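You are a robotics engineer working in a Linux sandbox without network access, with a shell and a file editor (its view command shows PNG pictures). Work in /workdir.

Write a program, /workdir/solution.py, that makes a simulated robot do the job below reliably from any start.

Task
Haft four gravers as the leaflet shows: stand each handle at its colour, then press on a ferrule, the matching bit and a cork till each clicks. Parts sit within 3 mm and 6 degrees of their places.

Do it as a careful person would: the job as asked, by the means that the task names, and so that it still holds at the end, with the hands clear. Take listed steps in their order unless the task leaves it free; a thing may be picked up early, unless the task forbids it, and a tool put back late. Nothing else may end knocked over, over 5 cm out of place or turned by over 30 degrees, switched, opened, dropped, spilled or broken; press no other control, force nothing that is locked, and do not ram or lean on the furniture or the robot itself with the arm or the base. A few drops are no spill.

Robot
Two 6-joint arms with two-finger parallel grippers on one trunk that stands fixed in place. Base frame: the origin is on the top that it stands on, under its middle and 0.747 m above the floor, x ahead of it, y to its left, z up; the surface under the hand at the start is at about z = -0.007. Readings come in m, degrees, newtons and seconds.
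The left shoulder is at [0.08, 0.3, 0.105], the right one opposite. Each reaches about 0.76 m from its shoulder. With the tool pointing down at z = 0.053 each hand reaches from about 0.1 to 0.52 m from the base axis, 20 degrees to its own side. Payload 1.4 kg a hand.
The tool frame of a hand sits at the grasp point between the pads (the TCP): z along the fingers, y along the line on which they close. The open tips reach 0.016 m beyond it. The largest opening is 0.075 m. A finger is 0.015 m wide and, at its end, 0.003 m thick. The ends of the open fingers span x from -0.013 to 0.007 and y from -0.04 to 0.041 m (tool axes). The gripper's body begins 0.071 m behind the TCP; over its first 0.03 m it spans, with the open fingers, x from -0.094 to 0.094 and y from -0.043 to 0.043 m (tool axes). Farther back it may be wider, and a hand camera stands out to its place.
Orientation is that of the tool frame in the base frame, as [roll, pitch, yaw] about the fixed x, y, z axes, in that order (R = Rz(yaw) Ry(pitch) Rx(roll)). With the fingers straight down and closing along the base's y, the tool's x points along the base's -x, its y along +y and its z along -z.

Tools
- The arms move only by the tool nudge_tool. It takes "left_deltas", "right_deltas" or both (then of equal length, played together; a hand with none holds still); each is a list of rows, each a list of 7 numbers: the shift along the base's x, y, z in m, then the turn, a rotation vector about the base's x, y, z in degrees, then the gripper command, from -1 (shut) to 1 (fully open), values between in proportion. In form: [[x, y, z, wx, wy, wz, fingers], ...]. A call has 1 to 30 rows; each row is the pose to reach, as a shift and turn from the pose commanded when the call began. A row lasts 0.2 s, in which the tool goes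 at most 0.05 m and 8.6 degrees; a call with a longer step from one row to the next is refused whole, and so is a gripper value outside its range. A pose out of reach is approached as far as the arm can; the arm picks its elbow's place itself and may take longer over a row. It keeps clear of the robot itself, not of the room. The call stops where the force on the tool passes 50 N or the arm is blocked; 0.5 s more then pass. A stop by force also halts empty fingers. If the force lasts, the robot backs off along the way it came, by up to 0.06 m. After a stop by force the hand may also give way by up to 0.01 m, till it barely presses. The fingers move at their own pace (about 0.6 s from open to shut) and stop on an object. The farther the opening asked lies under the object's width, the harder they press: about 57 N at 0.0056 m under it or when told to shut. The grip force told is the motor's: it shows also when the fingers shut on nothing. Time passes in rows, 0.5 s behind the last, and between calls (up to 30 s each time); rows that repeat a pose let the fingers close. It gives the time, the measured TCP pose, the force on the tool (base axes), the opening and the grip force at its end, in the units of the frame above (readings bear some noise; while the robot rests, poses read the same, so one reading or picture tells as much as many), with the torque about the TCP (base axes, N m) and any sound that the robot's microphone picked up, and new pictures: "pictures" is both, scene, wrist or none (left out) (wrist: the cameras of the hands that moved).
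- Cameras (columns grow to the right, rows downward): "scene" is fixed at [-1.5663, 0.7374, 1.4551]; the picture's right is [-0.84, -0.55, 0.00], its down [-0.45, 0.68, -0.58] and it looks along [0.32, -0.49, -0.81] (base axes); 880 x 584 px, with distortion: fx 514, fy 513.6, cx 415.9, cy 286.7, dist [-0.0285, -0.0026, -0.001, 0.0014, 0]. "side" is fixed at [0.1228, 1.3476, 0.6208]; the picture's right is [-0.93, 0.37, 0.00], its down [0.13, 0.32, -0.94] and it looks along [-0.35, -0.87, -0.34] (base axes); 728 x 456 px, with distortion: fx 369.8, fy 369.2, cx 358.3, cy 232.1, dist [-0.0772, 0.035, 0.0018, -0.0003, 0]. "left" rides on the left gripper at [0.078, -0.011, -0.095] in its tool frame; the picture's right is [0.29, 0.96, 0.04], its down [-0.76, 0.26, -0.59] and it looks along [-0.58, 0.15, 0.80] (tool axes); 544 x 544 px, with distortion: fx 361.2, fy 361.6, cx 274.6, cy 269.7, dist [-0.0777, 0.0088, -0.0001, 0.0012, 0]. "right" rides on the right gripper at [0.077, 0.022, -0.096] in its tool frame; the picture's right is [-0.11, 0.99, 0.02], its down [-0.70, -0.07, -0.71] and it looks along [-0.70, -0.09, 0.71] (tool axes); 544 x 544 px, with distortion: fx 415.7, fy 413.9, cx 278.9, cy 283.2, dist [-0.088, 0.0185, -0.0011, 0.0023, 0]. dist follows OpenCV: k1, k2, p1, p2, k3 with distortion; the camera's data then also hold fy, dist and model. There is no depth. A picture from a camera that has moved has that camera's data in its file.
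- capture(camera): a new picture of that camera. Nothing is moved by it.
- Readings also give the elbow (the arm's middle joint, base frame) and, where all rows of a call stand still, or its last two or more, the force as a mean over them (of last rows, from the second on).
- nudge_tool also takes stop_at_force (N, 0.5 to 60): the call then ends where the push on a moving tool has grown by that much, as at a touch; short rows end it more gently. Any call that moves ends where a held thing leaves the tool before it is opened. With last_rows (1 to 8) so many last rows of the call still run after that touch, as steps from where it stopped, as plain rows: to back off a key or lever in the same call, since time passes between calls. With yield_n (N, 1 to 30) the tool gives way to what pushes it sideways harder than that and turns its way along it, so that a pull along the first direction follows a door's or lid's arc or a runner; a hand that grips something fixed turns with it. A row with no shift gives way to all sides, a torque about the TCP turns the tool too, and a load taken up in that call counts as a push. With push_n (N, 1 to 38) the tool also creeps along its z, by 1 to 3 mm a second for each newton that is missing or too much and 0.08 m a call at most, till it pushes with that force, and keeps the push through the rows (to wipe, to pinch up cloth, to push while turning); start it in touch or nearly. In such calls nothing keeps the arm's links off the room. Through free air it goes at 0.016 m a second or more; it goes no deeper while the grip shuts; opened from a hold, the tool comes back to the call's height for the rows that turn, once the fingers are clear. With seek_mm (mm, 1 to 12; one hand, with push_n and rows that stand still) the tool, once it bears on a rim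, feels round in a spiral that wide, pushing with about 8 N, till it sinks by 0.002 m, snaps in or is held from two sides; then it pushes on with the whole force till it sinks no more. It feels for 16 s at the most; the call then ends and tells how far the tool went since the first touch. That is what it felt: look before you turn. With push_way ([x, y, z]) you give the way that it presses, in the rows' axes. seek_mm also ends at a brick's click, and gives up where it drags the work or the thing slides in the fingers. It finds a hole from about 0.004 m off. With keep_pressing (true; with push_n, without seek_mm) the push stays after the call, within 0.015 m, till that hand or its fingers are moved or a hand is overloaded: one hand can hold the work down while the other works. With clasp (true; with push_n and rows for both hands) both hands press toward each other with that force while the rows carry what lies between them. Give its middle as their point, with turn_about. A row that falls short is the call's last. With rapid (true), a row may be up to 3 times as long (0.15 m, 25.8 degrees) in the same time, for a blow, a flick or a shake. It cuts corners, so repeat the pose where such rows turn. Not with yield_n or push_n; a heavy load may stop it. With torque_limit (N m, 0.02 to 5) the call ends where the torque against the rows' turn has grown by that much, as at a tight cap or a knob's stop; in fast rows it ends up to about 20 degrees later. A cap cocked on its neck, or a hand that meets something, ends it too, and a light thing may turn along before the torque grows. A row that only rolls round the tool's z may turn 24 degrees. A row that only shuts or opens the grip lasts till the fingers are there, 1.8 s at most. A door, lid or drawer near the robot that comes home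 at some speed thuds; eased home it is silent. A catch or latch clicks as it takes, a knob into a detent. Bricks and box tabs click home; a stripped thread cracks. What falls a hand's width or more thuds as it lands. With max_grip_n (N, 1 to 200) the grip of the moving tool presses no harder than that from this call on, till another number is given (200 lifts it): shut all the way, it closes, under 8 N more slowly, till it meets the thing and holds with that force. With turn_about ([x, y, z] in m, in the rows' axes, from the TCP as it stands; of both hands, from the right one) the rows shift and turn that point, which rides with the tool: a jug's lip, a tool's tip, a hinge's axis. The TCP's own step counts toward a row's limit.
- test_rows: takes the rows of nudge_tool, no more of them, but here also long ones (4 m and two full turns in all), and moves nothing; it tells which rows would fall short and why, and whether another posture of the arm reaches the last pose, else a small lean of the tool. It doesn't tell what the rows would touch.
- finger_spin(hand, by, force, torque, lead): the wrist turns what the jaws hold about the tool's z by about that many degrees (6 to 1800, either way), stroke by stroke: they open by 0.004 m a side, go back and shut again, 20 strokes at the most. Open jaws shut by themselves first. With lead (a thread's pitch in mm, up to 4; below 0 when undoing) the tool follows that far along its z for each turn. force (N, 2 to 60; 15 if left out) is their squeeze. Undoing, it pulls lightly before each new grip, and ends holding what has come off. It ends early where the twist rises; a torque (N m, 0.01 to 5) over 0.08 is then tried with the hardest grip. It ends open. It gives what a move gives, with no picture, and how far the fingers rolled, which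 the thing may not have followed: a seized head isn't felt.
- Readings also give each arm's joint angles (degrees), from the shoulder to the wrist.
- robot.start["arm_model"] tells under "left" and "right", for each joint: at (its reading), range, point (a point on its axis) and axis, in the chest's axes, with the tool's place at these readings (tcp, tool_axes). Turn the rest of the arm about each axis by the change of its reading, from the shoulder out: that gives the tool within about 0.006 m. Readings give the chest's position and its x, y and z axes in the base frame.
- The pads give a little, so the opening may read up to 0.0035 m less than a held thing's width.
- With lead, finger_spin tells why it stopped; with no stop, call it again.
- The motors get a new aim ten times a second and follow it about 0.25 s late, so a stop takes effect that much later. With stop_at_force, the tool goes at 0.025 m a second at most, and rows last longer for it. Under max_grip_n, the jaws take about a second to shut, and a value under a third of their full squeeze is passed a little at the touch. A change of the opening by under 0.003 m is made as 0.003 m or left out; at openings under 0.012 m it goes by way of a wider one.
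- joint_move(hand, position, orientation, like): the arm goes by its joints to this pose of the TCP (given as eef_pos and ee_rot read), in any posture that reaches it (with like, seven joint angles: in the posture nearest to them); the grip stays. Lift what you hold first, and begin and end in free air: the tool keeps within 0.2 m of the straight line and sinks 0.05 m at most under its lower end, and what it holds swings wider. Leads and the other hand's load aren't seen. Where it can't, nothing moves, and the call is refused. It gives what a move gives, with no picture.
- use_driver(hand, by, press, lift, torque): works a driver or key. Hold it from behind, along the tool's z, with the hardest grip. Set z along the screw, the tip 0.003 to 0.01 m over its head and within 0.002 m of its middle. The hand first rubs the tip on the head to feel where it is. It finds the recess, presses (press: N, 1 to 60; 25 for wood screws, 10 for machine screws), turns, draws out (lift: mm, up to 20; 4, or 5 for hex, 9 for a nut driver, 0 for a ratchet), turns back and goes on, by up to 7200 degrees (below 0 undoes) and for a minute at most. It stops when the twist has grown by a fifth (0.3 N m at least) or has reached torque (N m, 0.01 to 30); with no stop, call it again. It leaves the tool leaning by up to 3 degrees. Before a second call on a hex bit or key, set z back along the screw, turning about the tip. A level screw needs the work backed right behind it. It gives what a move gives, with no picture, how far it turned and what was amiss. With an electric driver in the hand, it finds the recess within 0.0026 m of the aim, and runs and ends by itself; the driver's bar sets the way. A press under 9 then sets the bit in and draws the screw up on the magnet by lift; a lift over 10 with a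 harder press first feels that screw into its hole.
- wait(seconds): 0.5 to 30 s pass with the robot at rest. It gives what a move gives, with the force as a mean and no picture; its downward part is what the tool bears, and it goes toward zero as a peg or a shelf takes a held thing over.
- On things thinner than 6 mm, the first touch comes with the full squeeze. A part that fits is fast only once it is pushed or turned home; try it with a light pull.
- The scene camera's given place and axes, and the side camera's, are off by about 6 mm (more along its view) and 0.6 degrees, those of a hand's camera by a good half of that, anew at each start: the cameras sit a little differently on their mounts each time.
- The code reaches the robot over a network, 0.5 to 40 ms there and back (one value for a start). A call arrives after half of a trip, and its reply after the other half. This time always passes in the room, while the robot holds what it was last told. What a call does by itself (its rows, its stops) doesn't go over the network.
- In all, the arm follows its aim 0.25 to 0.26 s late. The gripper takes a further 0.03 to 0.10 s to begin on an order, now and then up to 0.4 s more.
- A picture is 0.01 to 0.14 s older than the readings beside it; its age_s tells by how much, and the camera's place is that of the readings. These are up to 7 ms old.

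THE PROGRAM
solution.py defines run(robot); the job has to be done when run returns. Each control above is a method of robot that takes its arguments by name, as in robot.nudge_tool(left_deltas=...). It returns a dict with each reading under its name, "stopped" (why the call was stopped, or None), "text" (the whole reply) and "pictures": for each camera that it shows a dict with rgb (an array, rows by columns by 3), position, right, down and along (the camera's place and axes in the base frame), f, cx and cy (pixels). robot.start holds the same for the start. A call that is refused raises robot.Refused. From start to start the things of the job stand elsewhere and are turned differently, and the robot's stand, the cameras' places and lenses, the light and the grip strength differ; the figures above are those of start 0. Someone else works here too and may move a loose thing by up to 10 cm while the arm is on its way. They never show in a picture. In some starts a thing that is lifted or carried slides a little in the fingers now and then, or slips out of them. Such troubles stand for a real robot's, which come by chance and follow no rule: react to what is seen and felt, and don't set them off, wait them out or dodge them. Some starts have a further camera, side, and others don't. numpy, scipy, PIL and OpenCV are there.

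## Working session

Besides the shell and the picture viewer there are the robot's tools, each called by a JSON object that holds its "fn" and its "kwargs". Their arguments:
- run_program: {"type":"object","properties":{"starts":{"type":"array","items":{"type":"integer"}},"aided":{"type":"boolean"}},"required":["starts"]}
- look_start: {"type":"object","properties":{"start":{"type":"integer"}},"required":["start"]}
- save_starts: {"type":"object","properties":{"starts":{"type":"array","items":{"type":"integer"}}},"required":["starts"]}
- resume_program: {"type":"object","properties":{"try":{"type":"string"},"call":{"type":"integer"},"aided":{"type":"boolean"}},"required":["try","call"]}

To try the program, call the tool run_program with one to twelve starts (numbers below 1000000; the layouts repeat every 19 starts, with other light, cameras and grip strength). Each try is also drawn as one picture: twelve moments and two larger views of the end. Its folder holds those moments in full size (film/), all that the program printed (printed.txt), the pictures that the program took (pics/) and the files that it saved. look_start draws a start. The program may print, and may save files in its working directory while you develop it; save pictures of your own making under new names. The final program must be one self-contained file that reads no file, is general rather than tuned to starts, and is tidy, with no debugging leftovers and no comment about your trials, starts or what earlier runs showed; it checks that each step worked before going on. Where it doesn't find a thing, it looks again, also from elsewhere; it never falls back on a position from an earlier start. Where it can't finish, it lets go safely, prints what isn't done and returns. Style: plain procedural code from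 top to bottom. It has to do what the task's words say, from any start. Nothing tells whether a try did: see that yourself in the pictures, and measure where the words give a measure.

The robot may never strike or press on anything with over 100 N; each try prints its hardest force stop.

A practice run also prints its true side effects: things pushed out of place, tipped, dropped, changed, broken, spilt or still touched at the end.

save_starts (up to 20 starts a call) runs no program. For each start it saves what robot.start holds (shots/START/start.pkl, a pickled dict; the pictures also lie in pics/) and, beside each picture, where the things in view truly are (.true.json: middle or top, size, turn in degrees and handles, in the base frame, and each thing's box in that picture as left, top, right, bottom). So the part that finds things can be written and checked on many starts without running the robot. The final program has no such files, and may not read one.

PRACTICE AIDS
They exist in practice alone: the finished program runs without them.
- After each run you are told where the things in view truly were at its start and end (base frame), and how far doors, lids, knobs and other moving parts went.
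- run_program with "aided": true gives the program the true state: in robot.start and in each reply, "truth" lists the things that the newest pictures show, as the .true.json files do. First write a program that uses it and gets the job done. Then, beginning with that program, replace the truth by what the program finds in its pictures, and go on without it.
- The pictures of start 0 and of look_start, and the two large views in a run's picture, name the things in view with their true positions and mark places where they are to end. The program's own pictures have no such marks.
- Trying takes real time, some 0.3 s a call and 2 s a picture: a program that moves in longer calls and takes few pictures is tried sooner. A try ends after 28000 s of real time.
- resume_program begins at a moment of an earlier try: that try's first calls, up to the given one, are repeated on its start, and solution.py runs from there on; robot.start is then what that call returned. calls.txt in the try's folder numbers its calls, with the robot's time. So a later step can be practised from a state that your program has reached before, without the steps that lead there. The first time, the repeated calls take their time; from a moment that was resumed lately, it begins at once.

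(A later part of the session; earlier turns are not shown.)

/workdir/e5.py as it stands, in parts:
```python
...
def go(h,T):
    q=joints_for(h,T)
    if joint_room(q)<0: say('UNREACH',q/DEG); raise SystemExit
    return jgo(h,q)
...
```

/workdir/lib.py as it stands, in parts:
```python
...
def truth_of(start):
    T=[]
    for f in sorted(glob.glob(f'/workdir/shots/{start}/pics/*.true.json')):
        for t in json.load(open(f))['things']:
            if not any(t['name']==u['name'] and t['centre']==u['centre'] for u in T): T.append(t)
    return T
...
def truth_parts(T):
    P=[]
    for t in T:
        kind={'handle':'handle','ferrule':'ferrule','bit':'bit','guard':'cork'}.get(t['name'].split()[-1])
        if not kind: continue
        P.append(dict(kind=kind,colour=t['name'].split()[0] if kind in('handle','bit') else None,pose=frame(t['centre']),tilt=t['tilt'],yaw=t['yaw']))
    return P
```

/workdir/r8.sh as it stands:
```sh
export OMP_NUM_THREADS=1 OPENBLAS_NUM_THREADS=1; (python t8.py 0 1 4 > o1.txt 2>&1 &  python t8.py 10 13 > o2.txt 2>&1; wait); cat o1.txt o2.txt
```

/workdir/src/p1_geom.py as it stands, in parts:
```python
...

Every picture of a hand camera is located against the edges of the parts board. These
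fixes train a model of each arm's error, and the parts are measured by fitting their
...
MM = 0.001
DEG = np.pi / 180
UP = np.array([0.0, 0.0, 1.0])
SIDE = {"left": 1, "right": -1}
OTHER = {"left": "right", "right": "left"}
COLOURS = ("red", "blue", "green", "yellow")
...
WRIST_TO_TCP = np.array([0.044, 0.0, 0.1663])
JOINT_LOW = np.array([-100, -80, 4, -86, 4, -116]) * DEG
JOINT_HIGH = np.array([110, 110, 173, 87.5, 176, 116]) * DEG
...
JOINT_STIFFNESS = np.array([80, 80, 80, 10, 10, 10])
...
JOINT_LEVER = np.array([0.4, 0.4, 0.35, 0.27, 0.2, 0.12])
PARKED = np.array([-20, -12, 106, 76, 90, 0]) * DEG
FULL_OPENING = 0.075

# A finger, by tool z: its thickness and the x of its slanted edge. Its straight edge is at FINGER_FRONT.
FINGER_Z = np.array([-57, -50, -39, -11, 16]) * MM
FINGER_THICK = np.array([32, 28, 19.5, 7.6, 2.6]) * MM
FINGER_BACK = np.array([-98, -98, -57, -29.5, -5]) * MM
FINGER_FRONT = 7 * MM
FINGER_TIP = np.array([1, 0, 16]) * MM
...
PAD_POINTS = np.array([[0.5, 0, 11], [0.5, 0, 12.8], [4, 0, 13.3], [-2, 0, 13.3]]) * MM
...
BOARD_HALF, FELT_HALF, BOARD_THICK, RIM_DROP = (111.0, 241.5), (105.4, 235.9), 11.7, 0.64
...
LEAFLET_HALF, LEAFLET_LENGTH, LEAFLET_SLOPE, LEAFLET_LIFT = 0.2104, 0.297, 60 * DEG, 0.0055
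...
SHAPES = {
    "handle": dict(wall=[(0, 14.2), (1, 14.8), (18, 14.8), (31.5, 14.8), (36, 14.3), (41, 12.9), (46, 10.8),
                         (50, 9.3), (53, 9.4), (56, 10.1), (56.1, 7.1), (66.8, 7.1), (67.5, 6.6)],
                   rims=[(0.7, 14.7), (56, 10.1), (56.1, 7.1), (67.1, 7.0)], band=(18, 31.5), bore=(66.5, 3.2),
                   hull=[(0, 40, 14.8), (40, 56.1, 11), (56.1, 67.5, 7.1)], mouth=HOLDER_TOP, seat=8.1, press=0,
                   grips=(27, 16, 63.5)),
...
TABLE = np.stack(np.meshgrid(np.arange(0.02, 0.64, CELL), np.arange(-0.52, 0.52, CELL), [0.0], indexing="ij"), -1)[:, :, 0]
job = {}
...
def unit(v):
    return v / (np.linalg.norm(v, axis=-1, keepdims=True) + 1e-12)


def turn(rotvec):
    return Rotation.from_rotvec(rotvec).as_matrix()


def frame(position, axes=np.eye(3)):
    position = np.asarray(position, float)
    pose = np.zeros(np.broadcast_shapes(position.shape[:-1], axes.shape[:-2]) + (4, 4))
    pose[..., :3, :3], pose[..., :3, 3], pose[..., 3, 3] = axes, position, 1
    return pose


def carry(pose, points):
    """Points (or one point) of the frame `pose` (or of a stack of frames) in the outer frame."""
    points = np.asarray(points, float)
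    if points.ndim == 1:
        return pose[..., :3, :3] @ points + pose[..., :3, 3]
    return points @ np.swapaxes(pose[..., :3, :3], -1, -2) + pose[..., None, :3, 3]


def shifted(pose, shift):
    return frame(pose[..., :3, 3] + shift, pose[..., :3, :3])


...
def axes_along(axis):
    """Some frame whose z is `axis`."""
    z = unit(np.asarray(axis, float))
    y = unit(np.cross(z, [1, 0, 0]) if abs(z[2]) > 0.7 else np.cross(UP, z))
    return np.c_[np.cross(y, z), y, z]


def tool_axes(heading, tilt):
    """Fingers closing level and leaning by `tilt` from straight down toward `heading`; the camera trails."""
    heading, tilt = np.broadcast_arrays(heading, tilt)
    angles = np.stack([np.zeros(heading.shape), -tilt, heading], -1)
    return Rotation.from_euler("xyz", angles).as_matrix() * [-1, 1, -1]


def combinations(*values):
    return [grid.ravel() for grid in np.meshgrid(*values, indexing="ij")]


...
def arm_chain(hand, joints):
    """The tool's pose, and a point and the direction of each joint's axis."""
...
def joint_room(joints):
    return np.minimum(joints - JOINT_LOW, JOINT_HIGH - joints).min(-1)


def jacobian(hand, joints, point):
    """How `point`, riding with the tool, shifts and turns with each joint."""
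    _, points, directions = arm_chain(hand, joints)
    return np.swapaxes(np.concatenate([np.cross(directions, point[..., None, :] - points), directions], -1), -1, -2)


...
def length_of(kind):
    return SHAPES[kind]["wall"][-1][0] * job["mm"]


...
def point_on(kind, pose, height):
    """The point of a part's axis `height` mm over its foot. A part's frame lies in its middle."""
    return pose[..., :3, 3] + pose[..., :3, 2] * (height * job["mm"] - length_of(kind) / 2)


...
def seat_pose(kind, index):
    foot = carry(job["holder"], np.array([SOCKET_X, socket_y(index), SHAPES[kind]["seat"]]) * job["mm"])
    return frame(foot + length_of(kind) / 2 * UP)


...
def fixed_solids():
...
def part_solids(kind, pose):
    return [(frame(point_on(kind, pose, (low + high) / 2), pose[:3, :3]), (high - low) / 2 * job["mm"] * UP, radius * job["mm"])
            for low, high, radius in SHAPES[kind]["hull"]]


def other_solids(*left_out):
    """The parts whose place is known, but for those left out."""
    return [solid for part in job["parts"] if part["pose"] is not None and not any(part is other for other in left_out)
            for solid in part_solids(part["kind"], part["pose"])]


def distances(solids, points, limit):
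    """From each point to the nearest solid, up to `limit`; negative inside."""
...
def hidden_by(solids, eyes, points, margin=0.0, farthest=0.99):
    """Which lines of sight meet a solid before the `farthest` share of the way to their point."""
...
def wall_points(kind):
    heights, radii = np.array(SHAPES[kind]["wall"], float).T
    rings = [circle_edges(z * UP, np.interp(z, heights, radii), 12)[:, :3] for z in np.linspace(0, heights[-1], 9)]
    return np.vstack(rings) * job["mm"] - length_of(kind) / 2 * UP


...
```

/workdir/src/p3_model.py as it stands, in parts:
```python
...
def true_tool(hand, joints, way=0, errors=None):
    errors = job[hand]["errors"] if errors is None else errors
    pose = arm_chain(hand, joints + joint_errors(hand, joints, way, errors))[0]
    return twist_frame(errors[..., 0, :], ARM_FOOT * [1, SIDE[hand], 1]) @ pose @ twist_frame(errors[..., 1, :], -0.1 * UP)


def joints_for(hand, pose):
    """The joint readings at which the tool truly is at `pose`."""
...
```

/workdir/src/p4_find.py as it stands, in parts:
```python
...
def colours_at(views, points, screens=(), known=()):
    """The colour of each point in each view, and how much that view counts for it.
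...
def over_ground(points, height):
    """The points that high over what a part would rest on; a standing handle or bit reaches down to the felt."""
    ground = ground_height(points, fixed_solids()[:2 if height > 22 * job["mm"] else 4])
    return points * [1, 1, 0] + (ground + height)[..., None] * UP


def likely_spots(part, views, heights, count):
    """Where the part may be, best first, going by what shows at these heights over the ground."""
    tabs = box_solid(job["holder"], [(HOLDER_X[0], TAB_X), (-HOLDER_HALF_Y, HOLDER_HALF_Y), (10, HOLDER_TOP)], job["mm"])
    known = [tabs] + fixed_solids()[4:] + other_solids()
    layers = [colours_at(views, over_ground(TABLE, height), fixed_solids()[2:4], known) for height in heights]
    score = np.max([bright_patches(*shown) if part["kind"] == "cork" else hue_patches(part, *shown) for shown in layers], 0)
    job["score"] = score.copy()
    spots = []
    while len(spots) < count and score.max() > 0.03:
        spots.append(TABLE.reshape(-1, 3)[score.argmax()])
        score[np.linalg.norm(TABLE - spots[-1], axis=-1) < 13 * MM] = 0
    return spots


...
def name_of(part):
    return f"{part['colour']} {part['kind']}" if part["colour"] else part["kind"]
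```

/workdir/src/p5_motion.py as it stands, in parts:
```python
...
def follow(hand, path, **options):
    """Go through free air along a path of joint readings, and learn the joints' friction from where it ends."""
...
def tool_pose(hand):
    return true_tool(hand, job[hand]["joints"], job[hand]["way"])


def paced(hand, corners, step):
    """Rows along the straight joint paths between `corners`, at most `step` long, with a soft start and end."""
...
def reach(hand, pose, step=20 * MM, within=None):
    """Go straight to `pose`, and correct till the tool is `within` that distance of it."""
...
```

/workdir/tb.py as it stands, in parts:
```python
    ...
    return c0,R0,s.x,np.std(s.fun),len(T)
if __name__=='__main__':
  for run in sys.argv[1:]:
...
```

```bash
cd /workdir && python - <<'E'
s=open('src/p4_find.py').read()
s=s.replace('''    known = [tabs] + fixed_solids()[4:] + other_solids()
    layers = [colours_at(views, over_ground(TABLE, height), fixed_solids()[2:4], known) for height in heights]
''','''    _, _, rack, holder, *known = fixed_solids() + other_solids()
    known += {"cork": [rack, holder], "ferrule": [rack, tabs]}.get(part["kind"], [tabs])
    layers = [colours_at(views, over_ground(TABLE, height), [rack, holder], known) for height in heights]
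''')
open('src/p4_find.py','w').write(s)
E
bash r8.sh | grep -v "cork [13].* 0\.[789][0-9] "
cat > src/p6_plan.py <<'E'


# ---------------------------------------------------------------- keeping clear

def hand_spheres(hand):
    """Spheres that fill the shut gripper: centre, radius, and the side to which each moves as it opens."""
    rows = []
    for z in np.array([14.7, 10, 4, -3, -11, -21, -33, -46, -56]) * MM:
        radius = np.interp(z, FINGER_Z, FINGER_THICK) / 2
        back, front = np.interp(z, FINGER_Z, FINGER_BACK) + radius, FINGER_FRONT - radius
        for x in np.linspace(back, front, 2 + int((front - back) / (5 * MM + radius))):
            rows += [(x, side * radius, z, radius, side) for side in (1, -1)]
    rows += [(x, y, -0.078, 0.018, 0) for x in np.linspace(-0.08, -0.009, 4) for y in (-0.027, 0, 0.027)]
    rows += [(-WRIST_TO_TCP[0], 0, z, 0.032, 0) for z in (-0.11, -0.145, -0.18)]
    lens = carry(job[hand]["mount"], -0.01 * UP)
    rows += [(*point, 0.012, 0) for point in np.linspace((-0.01, 0, -0.125), lens, 6)[:-1]]
    return np.array(rows + [(*lens, 0.022, 0)])


def arm_spheres(hand, tools, openings):
    """Centres of the spheres that fill the hand and its arm, their radii, and the room each should have."""
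    spheres = hand_spheres(hand)
    local = spheres[:, :3] + np.multiply.outer(openings, spheres[:, 4:] * [0, 0.5, 0])
    _, points, directions = arm_chain(hand, joints_for(hand, tools))
    elbow, bend, wrist = np.moveaxis(points[..., 2:5, :], -2, 0)
    links = ([elbow + share * (bend - elbow) for share in np.linspace(0, 1, 7)] + [(bend + wrist) / 2]
             + [wrist + out * SIDE[hand] * directions[..., 4, :] for out in (0.035, 0.07)])
    radii = np.r_[spheres[:, 3], np.full(len(links), 0.036)]
    margins = np.r_[np.minimum(3 * MM + 0.13 * (FINGER_Z[-1] - spheres[:, 2]), 15 * MM), np.full(len(links), 25 * MM)]
    return np.concatenate([carry(tools, local), np.stack(links, -2)], -2), radii, margins


def obstacles(hand, *left_out):
    other = OTHER[hand]
    centres, radii, _ = arm_spheres(other, tool_pose(other), job[other]["width"])
    idle = [(frame(centre), (radius + 0.02) * UP, radius + 0.02) for centre, radius in zip(centres, radii) if not 2 * MM < radius < 15 * MM]
    return fixed_solids() + other_solids(job[hand]["held"], *left_out) + idle + [(frame(UP), (1 - HEADROOM) * UP, 2)]


def clearance(hand, tools, solids):
    """How far the arm and what it holds stay from the solids at each of these poses, up to TRAVEL_ROOM."""
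    arm = job[hand]
    centres, radii, margins = arm_spheres(hand, tools, np.full(len(tools), max(arm["width"], arm["opening"])))
    radii = radii + 0.3 * margins
    if arm["held"]:
        load = carry(arm["hold"], wall_points(arm["held"]["kind"])[::3])
        centres, radii = np.concatenate([centres, carry(tools, load)], 1), np.r_[radii, np.zeros(len(load))]
    return np.minimum((distances(solids, centres, TRAVEL_ROOM + radii.max()) - radii).min(1), TRAVEL_ROOM)


def route(hand, goal):
    """Legs of a short and roomy way to the joint readings `goal`: each leg's end and its least clearance."""
    ends, solids = np.array([job[hand]["joints"], goal]), obstacles(hand)
    lift, back = (values[:, None] for values in combinations([0.03, 0.06, 0.1, 0.15], [0, 0.05]))
    tools = true_tool(hand, ends)
    random = np.random.default_rng(0)
    stops = [joints_for(hand, shifted(tool, lift * UP - back * tool[:3, 2])) for tool in tools]
    stops.append(ends[0] + random.uniform(-0.1, 1.1, (24, 6)) * (ends[1] - ends[0]) - random.random((24, 6)) * [0, 0.6, 0.3, 0.3, 0, 0])
    stops = np.vstack([ends, np.clip(np.vstack(stops), JOINT_LOW + 3 * DEG, JOINT_HIGH - 3 * DEG)])
    costs = np.linalg.norm((stops[:, None] - stops) * JOINT_LEVER, axis=2) + 0.03
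    least, rooms = min(5 * MM, clearance(hand, tools, solids).min() - 1.5 * MM), {}
    while True:
        totals, onward = dijkstra(costs, indices=1, return_predecessors=True)
        if np.isinf(totals[0]):
            return []
        legs = [(0, onward[0])]
        while legs[-1][1] != 1:
            legs.append((legs[-1][1], onward[legs[-1][1]]))
        if all(leg in rooms for leg in legs):
            return [(stops[leg[1]], rooms[leg]) for leg in legs]
        for a, b in [leg for leg in legs if leg not in rooms]:
            room = clearance(hand, true_tool(hand, np.linspace(stops[a], stops[b], int(costs[a, b] / 0.01))), solids)
            rooms[a, b] = rooms[b, a] = room.min()
            costs[a, b] = costs[b, a] = costs[a, b] * (1 + 40 * np.mean((1 - room / TRAVEL_ROOM) ** 2)) if room.min() > least else np.inf


def travel(hand, goal):
    """Go round all that is in the way to the joint readings `goal`."""
    path = [job[hand]["joints"]]
    for end, room in route(hand, goal):
        path += list(paced(hand, [path[-1], end], np.interp(room, [5 * MM, 20 * MM], [15 * MM, 36 * MM])))
    return len(path) > 1 and follow(hand, path[1:])


def take_turn(hand):
    """Send the other arm out of the way."""
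    if np.abs(job[OTHER[hand]]["joints"] - PARKED).max() > 5 * DEG:
        travel(OTHER[hand], PARKED)


def rise(hand, height):
    """Draw the fingers off what lies between them by this much, or by as much as the arm can."""
    tool = tool_pose(hand)
    poses = shifted(tool, np.linspace(1, 0.1, 10)[:, None] * height * way_out(tool))
    return any(reach(hand, pose, 14 * MM) for pose in poses[joint_room(joints_for(hand, poses)) > 1.5 * DEG][:1])


# ---------------------------------------------------------------- choosing how to hold a part
# A hold is the part's pose in the tool frame. A stance is the tool's pose for a hold at some place.

def way_out(tools):
    """The direction nearest to straight up in which the pads can slide."""
    return unit(UP - tools[..., 2:3, 1] * tools[..., :3, 1])


def grip_on(kind, hold):
    """The width between the fingers, and the length along which the pads bear on the part."""
    if abs(hold[1, 2]) > 0.7:
        return length_of(kind), 8 * MM
    heights, radii = np.array(SHAPES[kind]["wall"], float).T
    along = np.arange(0.25, heights[-1], 0.5)
    radii = np.interp(along, heights, radii) * job["mm"]
    x, _, z = point_on(kind, hold, along[:, None]).T
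    outside = np.max([z - FINGER_Z[-1], x - FINGER_FRONT, np.interp(z, FINGER_Z, FINGER_BACK) - x], 0)
    widest = radii[outside < 2.5 * MM].max(initial=0)
    return 2 * widest, 0.5 * job["mm"] * ((outside < 0) & (x > -7 * MM) & (z > -16 * MM) & (radii > widest - 0.3 * MM)).sum()


def holds_for(kind):
    holds = [frame(point - point_on(kind, frame(0 * UP, axes.T), height), axes.T)
             for axes in tool_axes(0, np.arange(-165, 181, 15) * DEG) for height in SHAPES[kind]["grips"] for point in PAD_POINTS]
    if not SHAPES[kind]["band"]:
        holds += [frame(PAD_POINTS[0], axes_along([0, side, 0])) for side in (1, -1)]
    return np.array([hold for hold in holds if grip_on(kind, hold)[1] > 4.5 * MM])


def hover_height(kind, holds, tools):
    """How far the tool has to rise for the fingertips to be well over the part."""
    poses = tools @ holds
    top = poses[..., 2, 3] + np.abs(poses[..., 2, 2]) * length_of(kind) / 2
    return np.maximum(top - carry(tools, FINGER_TIP)[..., 2] + 16 * MM, 36 * MM)


def pressing_costs(hand, kind, joints, tools, foot):
    """What makes a stance bad for fitting a part: a wrist that gives, a poor aim, no board in sight."""
    slopes = jacobian(hand, joints, foot)[:, :3]
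    give = -0.7 * SHAPES[kind]["press"] * slopes[:, 2] / JOINT_STIFFNESS
    steering = np.linalg.svd(unit(np.swapaxes(slopes[:, :, [1, 3, 4]], 1, 2)), compute_uv=False)[:, -1]
    gaze = np.arccos(-(tools @ job[hand]["mount"])[:, 2, 2])
    return (np.where((joint_room(joints + give) > 0) & (np.abs(tools[:, 2, 1]) < 0.5), 0, np.inf) + (give ** 2).sum(1) / (14 * DEG) ** 2
            + (0.3 / steering) ** 2 + np.clip((gaze - 60 * DEG) / (20 * DEG), 0, 2))


def stances(hand, part, pose, holds, solids, fitting=False):
    """For each hold, the cost and the tool's pose of the best stance with the part at `pose`."""
    kind = part["kind"]
    spins = turn(np.arange(24)[:, None] * 15 * DEG * UP)
    if kind == "ferrule":
        spins = np.vstack([spins, spins * [1, -1, -1]])
    tools = frame(pose[:3, 3], axes_along(pose[:3, 2]) @ spins) @ np.linalg.inv(holds)[:, None]
    hovers = shifted(tools, (0.04 if fitting else hover_height(kind, holds[:, None], tools)[..., None]) * way_out(tools))
    joints = joints_for(hand, tools)
    room = np.minimum(joint_room(joints), joint_room(joints_for(hand, hovers)))
    possible = (room > 2.5 * DEG) & (tools[..., 2, 2] < 0.3) & (np.abs(tools[..., 2, 1]) < 0.75)
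    costs = np.full(possible.shape, np.inf)
    openings = np.zeros(possible.shape)
    if possible.any():
        widths = np.array([grip_on(kind, hold)[0] if any(row) else 0 for hold, row in zip(holds, possible)])[np.nonzero(possible)[0]]
        squeeze = []
        for spare in (0, *SPARE_OPENINGS):
            centres, radii, margins = arm_spheres(hand, tools[possible], widths + spare)
            tight = np.maximum(1 - (distances(solids, centres, (radii + margins).max()) - radii) / margins, 0)
            squeeze.append(np.where(tight.max(1) < 0.72, 3 * tight[:, :12].max(1) ** 2 + 5 * tight[:, 12:].max(1) ** 2, np.inf))
        squeeze = np.maximum(squeeze[0], squeeze[1:]) + [[0], [0.8]]
        openings[possible] = widths + np.array(SPARE_OPENINGS)[squeeze.argmin(0)]
        eyes = carry(hovers[possible], job[hand]["mount"][:3, 3])
        costs[possible] = (squeeze.min(0) + 1.5 * np.maximum(1 - room[possible] / (15 * DEG), 0) ** 2
                           + 2 * hidden_by(solids, eyes, point_on(kind, pose, SHAPES[kind]["wall"][-1][0] + 6 * fitting))
                           + 4 * tools[possible, 2, 1] ** 2 + 0.12 * ((joints[possible] - PARKED)[:, [0, 4, 5]] ** 2).sum(1))
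        if fitting:
            costs[possible] += pressing_costs(hand, kind, joints[possible], tools[possible], point_on(kind, pose, 0))
    for failed in job["failures"]:
        costs += 1.5 * (np.linalg.norm((tools - failed) * [1, 1, 1, 15], axis=(2, 3)) < 0.7)
    best = np.arange(len(holds)), costs.argmin(1)
    return costs[best], tools[best], openings[best]


def seating_costs(hand, part, index, holds):
    """For each hold, the cost of fitting the part with it onto the graver in this socket."""
    bearing = np.array([grip_on(part["kind"], hold)[1] for hold in holds])
    return (8 * MM / bearing) ** 2 + stances(hand, part, seat_pose(part["kind"], index), holds, obstacles(hand, part), True)[0]


def cheapest_pick(part, pose, holds, onward):
    """The best way to pick the part up from `pose`, given what each hand's holds cost from there on."""
    plans = [dict(cost=np.inf)]
    for hand, later in onward.items():
        usable = np.isfinite(later)
        if usable.any():
            costs, tools, openings = stances(hand, part, pose, holds[usable], obstacles(hand, part))
            best = np.argmin(costs + later[usable])
            plans.append(dict(cost=costs[best] + later[usable][best], hand=hand, part=part, tool=tools[best], opening=openings[best]))
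    return min(plans, key=lambda plan: plan["cost"])


def sockets_for(part):
    level = list(SHAPES).index(part["kind"])
    return [index for index, stack in enumerate(job["stacks"]) if len(stack) == level and part["colour"] in (None, job["sockets"][index])]


def standing_on(kind, spot, axis):
    axes = axes_along(axis)
    return frame(spot - (wall_points(kind) @ axes[2]).min() * UP, axes)


def rests_for(part):
    """Poses in which to let go of the part over free felt, each with the cost of going on from where it settles."""
    kind, holds = part["kind"], holds_for(part["kind"])
    seating = {hand: np.min([seating_costs(hand, part, index, holds) for index in sockets_for(part) or [0]], 0) for hand in SIDE}
    x, y = combinations(np.linspace(-72, 72, 7), np.linspace(-150, 200, 15))
    spots = carry(job["board"], np.c_[x, y, 0 * x] * job["mm"])
    room = distances(fixed_solids()[2:] + other_solids(part), spots + 8 * MM * UP, 0.07) - 0.1 * x * MM
    elevations = [0, 25, -25, 90] + {"ferrule": [58], "cork": [-90]}.get(kind, [])
    rests = []
    for half in (y < -60, np.abs(y) <= 60, y > 60):
        spot = spots[half][room[half].argmax()]
        onward = {}
        for elevation, azimuth in zip(*combinations(elevations, np.arange(8) * 45 * DEG)):
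            if abs(elevation) < 90 or azimuth == 0:
                level = np.array([np.cos(azimuth), np.sin(azimuth), 0])
                settled = tuple(level if abs(elevation) < 45 else np.sign(elevation) * UP)
                if settled not in onward:
                    onward[settled] = min(cheapest_pick(part, standing_on(kind, spot, settled), holds, seating)["cost"], 3 * REGRIP_COST)
                axis = np.cos(elevation * DEG) * level + np.sin(elevation * DEG) * UP
                risk = 3 * np.linalg.norm(axis - settled) + 6 * (kind == "bit" and elevation == 90)
                rests.append((standing_on(kind, spot + MM * UP, axis), REGRIP_COST + risk + onward[settled]))
    return rests


def choose_pick(parts):
    """The part that is easiest to fit next, and how to pick it up; at need, to put it down for a better hold."""
    holds = holds_for(parts[0]["kind"])
    seating, plans = {}, []
    for part in parts:
        for index in sockets_for(part):
            if index not in seating:
                seating[index] = {hand: seating_costs(hand, part, index, holds) for hand in SIDE}
        onward = {hand: np.min([seating[index][hand] for index in sockets_for(part)], 0) for hand in SIDE}
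        plans.append(cheapest_pick(part, part["pose"], holds, onward))
    if min(plan["cost"] for plan in plans) > 2 * REGRIP_COST:
        bearing = np.array([grip_on(parts[0]["kind"], hold)[1] for hold in holds])
        for part in parts:
            rests, onward = rests_for(part), {}
            for hand in SIDE:
                solids = obstacles(hand, part)
                usable = np.isfinite(stances(hand, part, part["pose"], holds, solids)[0])
                onward[hand] = np.where(usable, (8 * MM / bearing) ** 2, np.inf)
                if usable.any():
                    onward[hand][usable] += np.min([stances(hand, part, pose, holds[usable], solids)[0] + cost for pose, cost in rests], 0)
            plans.append(cheapest_pick(part, part["pose"], holds, onward))
            if np.isfinite(plans[-1]["cost"]):
                break
    return min(plans, key=lambda plan: plan["cost"])
E
python - <<'E'
s=open('/workdir/src/p1_geom.py').read()
s=s.replace("FULL_OPENING = 0.075\n","FULL_OPENING, SPARE_OPENINGS = 0.075, (12 * MM, 6 * MM)\nTRAVEL_ROOM, HEADROOM = 25 * MM, 0.58\nREGRIP_COST = 4\n")
open('/workdir/src/p1_geom.py','w').write(s)
E
cat > t13.py <<'E'
import lib
from lib import *
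def synth(st,rng):
    T=truth_of(st)
    b=[t for t in T if 'parts board' in t['name']]; h=[t for t in T if 'holder' in t['name']]; l=[t for t in T if 'leaflet' in t['name']]
    if b: b=b[0]; mm=b['size'][0]/483; z=b['centre'][2]-b['size'][2]/2+BOARD_THICK*mm
    else: b=h[0]; mm=b['size'][0]/216.4; z=b['centre'][2]-b['size'][2]/2
    board=frame([*b['centre'][:2],z],turn((b['yaw']+90)*DEG*UP))
    job.clear(); job.update(mm=mm,board=board,holder=board,sockets=list(COLOURS),stacks=[[],[],[],[]],parts=[],failures=[])
    c=carry(np.linalg.inv(board),l[0]['centre']) if l else np.array([.16+.0965,0,0])
    job['leaflet']=board@frame([c[0]-.0965,c[1],-.006],turn([0,-LEAFLET_SLOPE,0]))
    J=pickle.load(open('cal0.pkl','rb'))[0]
    for hd in SIDE: job[hd]=dict(mount=J[hd]['mount'],errors=J[hd]['errors']*rng.normal(size=(6,6)),joints=PARKED.copy(),way=np.zeros(6),held=None,width=.03,opening=.03)
    for p in truth_parts(T):
        t=p['tilt']*DEG; a=(p['yaw']+rng.choice([-90,90]))*DEG
        if 30<p['tilt']<70: a=(b['yaw']-90)*DEG
        p['pose']=frame(p['pose'][:3,3],axes_along([np.sin(t)*np.cos(a),np.sin(t)*np.sin(a),np.cos(t)]))
        if p['kind']!='bit' and not 30<p['tilt']<70: p['pose']=standing_on(p['kind'],over_ground(p['pose'][:3,3],0.),p['pose'][:3,2])
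        job['parts'].append(p)
def desc(tool,hold):
    z=tool[:3,2]; return 'phi %4.0f z(%4.0f,%3.0f) y %.1f'%(np.arctan2(-hold[0,2],-hold[2,2])/DEG,np.arctan2(z[1],z[0])/DEG,np.arccos(-z[2])/DEG,hold[1,2])
if __name__=='__main__':
  for st in map(int,sys.argv[1:]):
    rng=np.random.default_rng(st); synth(st%19,rng); print('=====',st,job['board'][:2,3])
    for kind in SHAPES:
        while True:
            loose=[p for p in job['parts'] if p['kind']==kind and not any(p is q for s in job['stacks'] for q in s)]
            if not loose: break
            t=time.process_time(); plan=choose_pick(loose); t=time.process_time()-t
            if not np.isfinite(plan['cost']): print('NO PLAN',[(name_of(p),carry(np.linalg.inv(job['board']),p['pose'][:3,3]),p['pose'][:3,2]) for p in loose]); [job['parts'].remove(p) if 0 else p.update(pose=None,kind='x') for p in loose]; break
            p,h=plan['part'],plan['hand']; hold=np.linalg.inv(plan['tool'])@p['pose']
            c,tool,i=min([(*(a[0] for a in stances(h,p,seat_pose(kind,i),hold[None],obstacles(h,p),True)[:2]),i) for i in sockets_for(p)],key=lambda x:x[0])
            t2=time.process_time(); job[h].update(width=plan['opening'],opening=plan['opening'])
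            hov=shifted(plan['tool'],hover_height(kind,hold,plan['tool'])*way_out(plan['tool'])); r1=route(h,joints_for(h,hov)); job[h].update(joints=joints_for(h,hov),held=p,hold=hold)
            r2=route(h,joints_for(h,shifted(tool,.04*UP))) if np.isfinite(c) else []; t2=time.process_time()-t2
            if plan['cost']>2.5 or not r1 or not r2 or len(sys.argv)==2: print('%-14s'%name_of(p),h[0],'cost %.1f seat %.1f'%(plan['cost'],c),desc(plan['tool'],hold),'->',i,desc(tool,hold)[9:],(np.array(grip_on(kind,hold))*1000).round(),'%.1fs %.1fs'%(t,t2),[int(r*1000) for _,r in r1],[int(r*1000) for _,r in r2])
            job[h].update(joints=PARKED.copy(),held=None); p['pose']=seat_pose(kind,i); job['stacks'][i].append(p)
        for i,s in enumerate(job['stacks']):
            if len(s)==list(SHAPES).index(kind): p=dict(kind=kind,colour=None,pose=seat_pose(kind,i)); s.append(p); job['parts'].append(p)
E
python t13.py 0
```

```text
   green bit 1 [ 437. -208.    0.] sc 0.254 0.74 629 [0.01 0.   1.  ] 0.2s
0 16.0s missing ['blue handle']
   cork 3 [440. -40.   0.] sc 0.160 0.65 206 [ 1.   -0.05  0.  ] 2.3s
   cork 3 [ 480. -253.    0.] sc 0.101 0.68 235 [-0.89  0.46  0.02] 2.4s
1 20.1s missing []
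   cork 1 [455. 357.   0.] sc 0.103 0.49 152 [-0.01  0.    1.  ] 0.1s
4 19.5s missing []
   cork 1 [ 440. -145.    0.] sc 0.071 0.62 240 [0. 0. 1.] 0.1s
   cork 1 [ 417. -240.    0.] sc 0.068 0.45 98 [-0.   -0.02  1.  ] 0.1s
   cork 3 [ 440. -145.    0.] sc 0.071 0.62 240 [0. 0. 1.] 2.1s
10 17.4s missing []
   cork 1 [322.  22.   0.] sc 0.144 0.48 174 [-0.    0.03  1.  ] 0.1s
   cork 1 [ 390. -243.    0.] sc 0.081 0.50 119 [-0.01  0.    1.  ] 0.1s
13 19.0s missing []
===== 0 [ 0.34 -0.01]
red handle     l cost 0.8 seat 0.3 phi   15 z(   0, 15) y 0.0 -> 0 z( -45, 15) y 0.0 [30. 12.] 2.5s 0.0s [25, 19] [23]
green handle   l cost 0.8 seat 0.3 phi   15 z( -15, 15) y 0.0 -> 2 z( -45, 15) y 0.0 [30. 12.] 1.7s 0.0s [18] [23]
yellow handle  l cost 0.9 seat 0.3 phi   15 z( -30, 15) y 0.0 -> 3 z( -45, 15) y 0.0 [30. 12.] 1.3s 0.1s [25, 19] [25, 23]
blue handle    l cost 0.9 seat 0.3 phi   15 z(   0, 15) y 0.0 -> 1 z( -60, 15) y 0.0 [30. 12.] 0.6s 0.0s [19] [25, 23]
ferrule        l cost 2.8 seat 1.4 phi   15 z( -45, 15) y -0.0 -> 0 z( -30, 15) y -0.0 [19.  7.] 9.2s 0.0s [25] [25, 24]
ferrule        r cost 2.9 seat 1.4 phi   15 z(  60, 15) y 0.0 -> 3 z(  15, 15) y 0.0 [19.  7.] 7.3s 0.1s [25, 20] [25, 25]
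ferrule        l cost 3.0 seat 1.4 phi   15 z( -60, 15) y -0.0 -> 1 z( -30, 15) y -0.0 [19.  7.] 4.9s 0.1s [25, 25] [25, 25]
yellow bit     r cost 0.9 seat 0.7 phi   15 z(  15, 15) y 0.0 -> 3 z(  30, 15) y 0.0 [ 9. 22.] 2.2s 0.1s [25, 15] [25, 21]
green bit      r cost 1.0 seat 0.7 phi   15 z(  30, 15) y 0.0 -> 2 z(  60, 15) y 0.0 [11. 18.] 1.6s 0.1s [16] [25, 21]
blue bit       r cost 1.3 seat 0.8 phi   15 z( -60, 15) y -0.0 -> 1 z(  60, 15) y -0.0 [11. 18.] 1.0s 0.2s [25, 16] [18, 22]
red bit        r cost 1.9 seat 1.6 phi   15 z(  15, 15) y 0.0 -> 0 z(  60, 15) y 0.0 [11. 18.] 0.5s 0.1s [25, 16] [25, 22]
cork           l cost 1.2 seat 0.9 phi   15 z( -60, 15) y -0.0 -> 0 z( -45, 15) y -0.0 [16. 19.] 2.1s 0.1s [17] [20, 22]
cork           l cost 4.1 seat 2.9 phi  -45 z( -78, 45) y 0.0 -> 1 z(  15, 45) y 0.0 [16.  8.] 1.1s 0.2s [25] [25, 25, 22]
cork           r cost 10.9 seat 8.0 phi   90 z( -76,  0) y -0.0 -> 3 z(  60, 90) y -0.0 [16. 12.] 20.2s 0.1s [23] [25, 20]
NO PLAN [('cork', array([ 0.13, -0.09, -0.  ]), array([0.97, 0.24, 0.  ]))]
```

```bash
cd /workdir && python - <<'E'
s=open('src/p6_plan.py').read()
old=s[s.index("def holds_for"):s.index("def hover_height")]
new='''def holds_for(kind):
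    """The sound holds on a kind of part. A ferrule's ends are alike, so it needs fewer."""
    slants = np.arange(-90, 76, 15) if kind == "ferrule" else np.arange(-165, 181, 15)
    holds = [frame(point - point_on(kind, frame(0 * UP, axes.T), height), axes.T)
             for axes in tool_axes(0, slants * DEG) for height in SHAPES[kind]["grips"] for point in PAD_POINTS]
    if not SHAPES[kind]["band"]:
        holds += [frame(PAD_POINTS[0], axes_along([0, side, 0])) for side in (1, -1)]
    return np.array([hold for hold in holds if grip_on(kind, hold)[1] > 4.5 * MM])


def grip_costs(kind, holds):
    return np.array([8 * MM / max(grip_on(kind, hold)[1], 2 * MM) for hold in holds]) ** 2


'''
s=s.replace(old,new)
old=s[s.index("def stances"):]
new='''def crowding(hand, tools, openings, solids):
    """The cost of how near the fingertips and the rest of the arm come to the solids; endless if too near."""
    centres, radii, margins = arm_spheres(hand, tools, openings)
    tight = np.maximum(1 - (distances(solids, centres, (radii + margins).max()) - radii) / margins, 0)
    tips = margins < 4 * MM
    return np.where(tight.max(1) < 0.72, 3 * tight[:, tips].max(1) ** 2 + 5 * tight[:, ~tips].max(1) ** 2, np.inf)


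def stances(hand, kind, pose, holds, solids, fitting=False):
    """For each hold, the cost, the tool's pose and the opening of the best stance with the part at `pose`."""
    spins = turn(np.arange(24)[:, None] * 15 * DEG * UP)
    if kind == "ferrule":
        spins = np.vstack([spins, spins * [1, -1, -1]])
    tools = frame(pose[:3, 3], axes_along(pose[:3, 2]) @ spins) @ np.linalg.inv(holds)[:, None]
    hovers = shifted(tools, (0.04 if fitting else hover_height(kind, holds[:, None], tools)[..., None]) * way_out(tools))
    joints = joints_for(hand, tools)
    room = np.minimum(joint_room(joints), joint_room(joints_for(hand, hovers)))
    good = (room > 2.5 * DEG) & (tools[..., 2, 2] < 0.3) & (np.abs(tools[..., 2, 1]) < 0.75)
    costs = np.full(good.shape, np.inf)
    openings = np.zeros(good.shape) + [[grip_on(kind, hold)[0]] for hold in holds]
    costs[good] = crowding(hand, tools[good], openings[good], solids)
    good = np.isfinite(costs)
    opened = np.array([np.maximum(costs[good], crowding(hand, tools[good], openings[good] + spare, solids)) + 0.8 * number
                       for number, spare in enumerate(SPARE_OPENINGS)])
    openings[good] += np.array(SPARE_OPENINGS)[opened.argmin(0)]
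    eyes = carry(hovers[good], job[hand]["mount"][:3, 3])
    costs[good] = (opened.min(0) + 1.5 * np.maximum(1 - room[good] / (15 * DEG), 0) ** 2
                   + 2 * hidden_by(solids, eyes, pose[:3, 3] + 15 * MM * fitting * UP)
                   + 4 * tools[good, 2, 1] ** 2 + 0.12 * ((joints[good] - PARKED)[:, [0, 4, 5]] ** 2).sum(1))
    if fitting:
        costs[good] += pressing_costs(hand, kind, joints[good], tools[good], point_on(kind, pose, 0))
    for failed in job["failures"]:
        costs += 1.5 * (np.linalg.norm((tools - failed) * [1, 1, 1, 15], axis=(2, 3)) < 0.7)
    best = np.arange(len(holds)), costs.argmin(1)
    return costs[best], tools[best], openings[best]


def level_of(kind):
    return list(SHAPES).index(kind)


def sockets_for(part):
    """The sockets whose gravers still lack a part like this."""
    return [index for index, stack in enumerate(job["stacks"])
            if len(stack) <= level_of(part["kind"]) and part["colour"] in (None, job["sockets"][index])]


def later_obstacles(hand, part):
    """The obstacles as they will stand when it is this part's turn."""
    earlier = list(SHAPES)[:level_of(part["kind"])]
    seated = [solid for kind in earlier for index in range(4) for solid in part_solids(kind, seat_pose(kind, index))]
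    return obstacles(hand, part, *[other for other in job["parts"] if other["kind"] in earlier]) + seated


def seating_costs(part, holds):
    """For each hand and hold, the cost of fitting the part to a graver."""
    kind = part["kind"]
    return {hand: grip_costs(kind, holds) + np.min([stances(hand, kind, seat_pose(kind, index), holds, later_obstacles(hand, part), True)[0]
                                                    for index in sockets_for(part)], 0) for hand in SIDE}


def cheapest_pick(part, pose, holds, onward, surroundings=obstacles):
    """The best way to pick the part up from `pose`, given what each hand's holds cost from there on."""
    plans = [dict(cost=np.inf)]
    for hand, later in onward.items():
        usable = np.isfinite(later)
        if usable.any():
            costs, tools, openings = stances(hand, part["kind"], pose, holds[usable], surroundings(hand, part))
            costs = costs + later[usable]
            plans.append(dict(cost=costs.min(), hand=hand, part=part, tool=tools[costs.argmin()], opening=openings[costs.argmin()]))
    return min(plans, key=lambda plan: plan["cost"])


def standing_on(kind, spot, axis):
    axes = axes_along(axis)
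    return frame(spot - (wall_points(kind) @ axes[2]).min() * UP, axes)


def rests_for(part):
    """Poses in which to let go of the part over free felt, each with the cost of going on from where it settles."""
    kind, holds = part["kind"], holds_for(part["kind"])
    seating = seating_costs(part, holds)
    x, y = combinations(np.linspace(-72, 72, 7), np.linspace(-150, 200, 15))
    spots = carry(job["board"], np.c_[x, y, 0 * x] * job["mm"])
    room = distances(fixed_solids()[2:] + other_solids(part), spots + 8 * MM * UP, 0.06) - 0.08 * np.abs(x + 30) * MM
    elevations = [0, 25, -25, 90] + {"ferrule": [58], "cork": [-90]}.get(kind, [])
    rests = []
    for region in (y < -60, np.abs(y) <= 60, y > 60):
        spot, onward = spots[region][room[region].argmax()], {}
        for elevation, azimuth in zip(*combinations(elevations, np.arange(8) * 45 * DEG)):
            if abs(elevation) < 90 or azimuth == 0:
                level = np.array([np.cos(azimuth), np.sin(azimuth), 0])
                axis = np.cos(elevation * DEG) * level + np.sin(elevation * DEG) * UP
                settled = tuple(level if abs(elevation) < 45 else np.sign(elevation) * UP)
                if settled not in onward:
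                    onward[settled] = cheapest_pick(part, standing_on(kind, spot, settled), holds, seating, later_obstacles)["cost"]
                risk = 3 * np.linalg.norm(axis - settled) + 6 * (kind == "bit" and elevation == 90)
                rests.append((standing_on(kind, spot + MM * UP, axis), REGRIP_COST + risk + min(onward[settled], 4 * REGRIP_COST)))
    return rests


def plan_regrip(part):
    """How to pick the part up so as to put it down where it can be held better."""
    kind, holds, rests = part["kind"], holds_for(part["kind"]), rests_for(part)
    onward = {}
    for hand in SIDE:
        solids = obstacles(hand, part)
        usable = np.isfinite(stances(hand, kind, part["pose"], holds, solids)[0])
        onward[hand] = np.where(usable, grip_costs(kind, holds), np.inf)
        if usable.any():
            onward[hand][usable] += np.min([stances(hand, kind, pose, holds[usable], solids)[0] + cost for pose, cost in rests], 0)
    return cheapest_pick(part, part["pose"], holds, onward)


def bare_pick_cost(part, surroundings=obstacles):
    holds = holds_for(part["kind"])
    return cheapest_pick(part, part["pose"], holds, dict.fromkeys(SIDE, grip_costs(part["kind"], holds)), surroundings)["cost"]


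def choose_pick(parts):
    """Which of these parts of one kind is easiest to fit next, and how to pick it up."""
    holds = holds_for(parts[0]["kind"])
    seating = {name: seating_costs(part, holds) for name, part in {name_of(part): part for part in parts}.items()}
    plans = [cheapest_pick(part, part["pose"], holds, seating[name_of(part)]) for part in parts]
    if min(plan["cost"] for plan in plans) > 2 * REGRIP_COST:
        plans.append(plan_regrip(min(parts, key=bare_pick_cost)))
    return min(plans, key=lambda plan: plan["cost"])


def choose_goal(hand, may_fit):
    """Where the held part is to go: the socket (None for a rest on the felt), the stance, and the opening to let go."""
    part, holds, solids = job[hand]["held"], job[hand]["hold"][None], obstacles(hand)
    goals = []
    for index in sockets_for(part) if may_fit else []:
        if len(job["stacks"][index]) == level_of(part["kind"]):
            costs, tools, openings = stances(hand, part["kind"], seat_pose(part["kind"], index), holds, solids, True)
            goals.append(dict(cost=costs[0], index=index, tool=tools[0], opening=openings[0]))
    if not any(goal["cost"] < 1.5 * REGRIP_COST for goal in goals):
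        for pose, onward in rests_for(part):
            costs, tools, openings = stances(hand, part["kind"], pose, holds, solids)
            goals.append(dict(cost=costs[0] + onward, index=None, tool=tools[0], opening=openings[0]))
    return min(goals, key=lambda goal: goal["cost"])
'''
s=s.replace(old,new)
open('src/p6_plan.py','w').write(s)
s=open('t13.py').read()
s=s[:s.index("if __name__")]+'''
def do(plan,may,t,tag=''):
    p,h=plan['part'],plan['hand']; hold=np.linalg.inv(plan['tool'])@p['pose']; kind=p['kind']
    job[h].update(width=plan['opening'],opening=plan['opening']); at=(carry(np.linalg.inv(job['board']),p['pose'][:3,3])*1000).round()
    hov=shifted(plan['tool'],hover_height(kind,hold,plan['tool'])*way_out(plan['tool'])); r1=route(h,joints_for(h,hov)); job[h].update(joints=joints_for(h,hov),held=p,hold=hold)
    g=choose_goal(h,may); c,tool,i=g['cost'],g['tool'],g['index']
    r2=route(h,joints_for(h,shifted(tool,.04*UP))) if np.isfinite(c) else []; t=time.process_time()-t
    if plan['cost']>3.2 or not r1 or not r2 or len(sys.argv)==2: print(tag+'%-8s'%name_of(p),at[:2],h[0],'cost %.1f goal %.1f'%(plan['cost'],c),desc(plan['tool'],hold),'->',i,desc(tool,hold)[9:],(np.array(grip_on(kind,hold))*1000).round(),'%.0fs'%t,[int(r*1000) for _,r in r1],[int(r*1000) for _,r in r2],(tool@hold)[:3,2].round(1) if i is None else '')
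    job[h].update(joints=PARKED.copy(),held=None)
    if i is None:
        P=tool@hold; a=P[:3,2]; a=unit(a*[1,1,0]) if abs(a[2])<.7 else np.sign(a[2])*UP; p['pose']=standing_on(kind,over_ground(P[:3,3],0.),a)
    else: p['pose']=seat_pose(kind,i); job['stacks'][i].append(p)
def loose(kind): return [p for p in job['parts'] if p['kind']==kind and not any(p is q for s in job['stacks'] for q in s)]
if __name__=='__main__':
  for st in map(int,sys.argv[1:]):
    rng=np.random.default_rng(st); synth(st%19,rng); print('=====',st,job['board'][:2,3])
    for kind in SHAPES:
        for n in range(10):
            if not loose(kind): break
            if kind=='bit':
                for c in loose('cork'):
                    t=time.process_time()
                    if bare_pick_cost(c,later_obstacles)>bare_pick_cost(c)+3:
                        plan=plan_regrip(c)
                        if np.isfinite(plan['cost']): do(plan,False,t,'EARLY ')
            t=time.process_time(); plan=choose_pick(loose(kind))
            if not np.isfinite(plan['cost']): print('NO PLAN',[(name_of(p),carry(np.linalg.inv(job['board']),p['pose'][:3,3])*1000,job['board'][:3,:3].T@p['pose'][:3,2]) for p in loose(kind)]); [p.update(pose=None,kind='x') for p in loose(kind)]; break
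            do(plan,True,t)
        for i,s in enumerate(job['stacks']):
            if len(s)==list(SHAPES).index(kind): p=dict(kind=kind,colour=None,pose=seat_pose(kind,i)); s.append(p); job['parts'].append(p)
'''
open('t13.py','w').write(s)
E
export OMP_NUM_THREADS=1 OPENBLAS_NUM_THREADS=1; (timeout 560 python -u t13.py 0 1 2 3 4 5 6 7 8 > o1.txt 2>&1 &  timeout 560 python -u t13.py 9 10 11 12 13 14 15 16 17 18 > o2.txt 2>&1; wait); cat o1.txt o2.txt | sed 's/ y -\?0.0//g; s/  */ /g'
```

```text
===== 0 [ 0.34 -0.01]
cork [ 41. 146.] l cost 4.1 goal 2.9 phi -45 z( -78, 45) -> 1 z( 15, 45) [16. 8.] 1s [25] [25, 25, 22] 
cork [ 128. -140.] r cost 10.8 goal 8.0 phi 90 z( -76, 0) -> 3 z( 60, 90) [16. 12.] 13s [23] [25, 20] 
NO PLAN [('cork', array([129.1 , -86.26, -3.73]), array([1. , 0.09, 0. ]))]
===== 1 [ 0.31 -0.04]
cork [ 10. 140.] l cost 5.1 goal 4.7 phi 75 z(-174, 13) -> 0 z( -90, 75) [16. 15.] 2s [15] [15, 22] 
cork [126. 129.] r cost 6.3 goal 4.0 phi -60 z( 102, 28) -> 3 z( 90, 60) [16. 9.] 1s [25] [25, 22] 
cork [125. -42.] l cost 8.1 goal 4.4 phi -60 z( -95, 30) -> 1 z( 15, 60) [16. 12.] 8s [25, 19] [19, 22] 
cork [ 119. -258.] r cost 9.8 goal 9.0 phi 120 z( 62, 30) -> None z( 45, 30) [16. 14.] 11s [25] [24, 25] [0.7 0.7 0. ]
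cork [-24. 171.] l cost 4.7 goal 4.0 phi 60 z(-135, 30) -> 2 z( -0, 60) [16. 11.] 0s [25] [25, 22] 
===== 2 [0.29 0.02]
cork [-87. 127.] l cost 4.8 goal 3.1 phi -45 z( 23, 45) -> 1 z( 15, 45) [16. 8.] 2s [25] [25, 22] 
cork [ 6. 142.] r cost 5.6 goal 2.7 phi -45 z( 30, 45) -> 3 z( 105, 45) [16. 8.] 2s [25, 1] [1, 23, 21] 
cork [148. -50.] r cost 6.7 goal 4.7 phi -60 z( -19, 30) -> 2 z( -15, 60) [16. 9.] 1s [25, 11] [11, 25, 19] 
===== 3 [ 0.26 -0.07]
cork [107. 2.] l cost 5.0 goal 3.1 phi -45 z(-104, 47) -> 0 z(-120, 45) [16. 8.] 1s [22] [24, 22] 
cork [ 22. 141.] l cost 6.3 goal 4.9 phi 75 z( 169, 15) -> 2 z(-120, 75) [16. 9.] 1s [20] [20, 22] 
Traceback (most recent call last):
 File "/workdir/t13.py", line 37, in <module>
 rng=np.random.default_rng(st); synth(st%19,rng); print('=====',st,job['board'][:2,3])
 ~~~~~^^^^^^^^^^^
 File "/workdir/t13.py", line 7, in synth
 else: b=h[0]; mm=b['size'][0]/216.4; z=b['centre'][2]-b['size'][2]/2
 ~^^^
IndexError: list index out of range
===== 9 [0.28 0.05]
cork [ 97. 145.] l cost 4.7 goal 4.2 phi -60 z( -3, 30) -> 0 z( -90, 60) [17. 12.] 2s [24] [25, 25, 21] 
cork [ 114. -276.] r cost 4.8 goal 4.2 phi -60 z( -43, 30) -> 3 z( 105, 60) [17. 14.] 1s [24] [25, 21] 
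cork [ 58. 130.] r cost 8.5 goal 4.8 phi -60 z( 93, 28) -> 2 z( -0, 60) [17. 9.] 12s [24, -2] [-3, 14, 12, 12] 
Traceback (most recent call last):
 File "/workdir/t13.py", line 37, in <module>
 rng=np.random.default_rng(st); synth(st%19,rng); print('=====',st,job['board'][:2,3])
 ~~~~~^^^^^^^^^^^
 File "/workdir/t13.py", line 7, in synth
 else: b=h[0]; mm=b['size'][0]/216.4; z=b['centre'][2]-b['size'][2]/2
 ~^^^
IndexError: list index out of range
```

```bash
cd /workdir && grep -E "push|lowered|trimmed|relax|snap|seated|bit |in-" runs/008_start19/say.txt | cut -c1-150 | sed 's/  */ /g'
```

```text
40 trimmed [ 0.72 -0.41 4.26]
41 lowered [-0.01 0.32 -2.59] [-0.5 0.6 0.4]
42 in-0.019 left t 69.4 tcp [334.71 75.51 52.39] F [0.5, -0.2, 1.4] [-0.02, 0.05, 0.0] w 0.0285 57.1 lead [ 0.25 -0.93 1.03 -1.23 0.53 -0.09]
45 seated 182 255 [ 5.12 79.39 8.02] [-0.74 0.26]
69 trimmed [ 0.47 -0.37 4.4 ]
70 lowered [-0. 0.13 -4.68] [-0.6 0.5 -0.6]
71 push 1 [ 0.38 -0.27 -10.13 7.87 20.49 -0.82] [0.0, -0.5, 1.8] [0.0, 0.0, 0.0] [ 0.18 0.78 0.52 -0.06 0.07 0.1 ]
72 push 1 [ 2.71 -2.4 -10.38 -1.55 9.89 -1.25] [-0.8, 1.6, 5.5] [0.02, 0.07, 0.0] [ 0.16 1.04 1.25 -0.23 -0.07 -0.01]
73 !! None ['heard: snap']
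73 push 2 [ 1.64 -1.37 -11.7 1.08 12.97 0.08] [-2.9, 1.5, 9.3] [0.05, 0.11, -0.03] [-0. 1.42 1.45 -0.87 -0.24 -0.08]
75 relax [ 1.71 -1.42 -11.5 0.94 12.9 0.28] [-1.4 1.7 5.3]
76 relax [ 1.65 -1.37 -11.61 0.96 13. 0.47] [-1.4 1.3 5.8]
77 relax [ 1.69 -1.36 -11.34 0.56 11.7 -0.86] [0.5 0.9 2.7]
103 trimmed [0.2 0.1 5.05]
104 lowered [ 0.2 -0.15 -4.59] [-1. -0.9 0.1]
105 push 1 [ 1.15 0.69 -8.83 1.26 -2.88 3.14] [0.3, 0.9, 1.8] [-0.02, 0.01, 0.02] [ 0.08 0.2 0.8 -0.03 0.01 0.1 ]
106 push 1 [ 1.24 0.67 -10.8 1.37 -2.88 1.94] [0.1, 0.3, 1.2] [-0.02, 0.01, -0.01] [ 0.08 0.28 1.44 -0.96 0.03 -0.02]
107 push 2 [ 1.69 1.34 -13.71 6.62 -6.56 3.12] [0.4, -0.3, 4.6] [0.01, 0.02, 0.0] [0.09 0.83 1.16 0.28 0.2 0.1 ]
108 push 3 [ 1.59 1.24 -15.13 10.56 -9.56 2.76] [-0.2, 0.4, 5.1] [0.0, -0.01, -0.02] [-0.03 1.36 1.09 0.88 0.19 0.01]
109 !! None ['heard: snap']
109 push 6 [ 0.66 0.35 -18.29 4.23 -4.28 3.71] [1.4, 0.1, 4.0] [0.07, -0.02, 0.01] [0.01 1.8 1.68 2.3 0.43 0.08]
111 relax [ 0.96 1.23 -18.54 8.26 -7.41 4.59] [0.1 0.3 3.4]
112 relax [ 1.17 1.6 -18.28 9.68 -8.07 4.96] [-1.2 -0.5 3.4]
113 relax [ 1.5 1.72 -17.95 10.91 -9.77 2.65] [-1.5 -1.5 0.1]
117 bit 146 203 [ 5.06 80.1 57.42] [-0.19 -0.49]
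140 trimmed [-0.6 0.39 4.81]
141 lowered [ 0.72 -0.3 -5.17] [-0.6 -0.2 0. ]
142 push 1 [ -0.58 0.61 -13.39 25.03 33.17 -2.1 ] [1.0, -0.1, 0.2] [0.04, 0.02, -0.04] [ 0.13 -0.5 0.25 -0.43 0.23 0.05]
143 push 1 [ 0.65 -0.34 -15.75 16.54 21.79 -1.12] [0.3, 0.7, 2.4] [0.02, 0.02, 0.04] [ 0.04 0.06 0.72 0.19 0.29 -0.11]
144 push 2 [ 3.77 -2.12 -16.29 4.47 0.77 -1.06] [1.4, -0.1, 4.3] [0.01, 0.05, 0.02] [ 0.04 0.33 1.2 0.92 0.42 -0.01]
145 push 3 [ 4.9 -2.9 -16.24 -1.47 -8.62 -2.18] [0.4, -0.7, 4.8] [0.04, 0.01, 0.03] [0.04 0.45 1.5 0.78 0.78 0.05]
146 push 6 [ 3.99 -2.32 -17. -2.14 -8.28 1.07] [0.7, 0.3, 6.0] [-0.02, 0.01, -0.01] [ 0.04 1.3 1.43 2.41 1.32 -0.23]
147 !! None ['heard: snap']
147 push 10 [ 1.85 -0.23 -18.49 7.5 0.75 3.88] [0.5, 0.6, 10.7] [0.04, 0.02, -0.02] [ 0.12 2.04 2.75 3.32 2. -0.08]
149 relax [ 1.5 -0.25 -18.15 4.63 -1.7 3.59] [-0.5 0.2 6.8]
150 relax [ 1.14 -0.09 -17.48 1.2 -7.37 2.69] [1.7 0.1 3.7]
151 relax [ 1.24 -0.26 -17.13 0.05 -8.1 2.73] [0.5 0.4 1.4]
```

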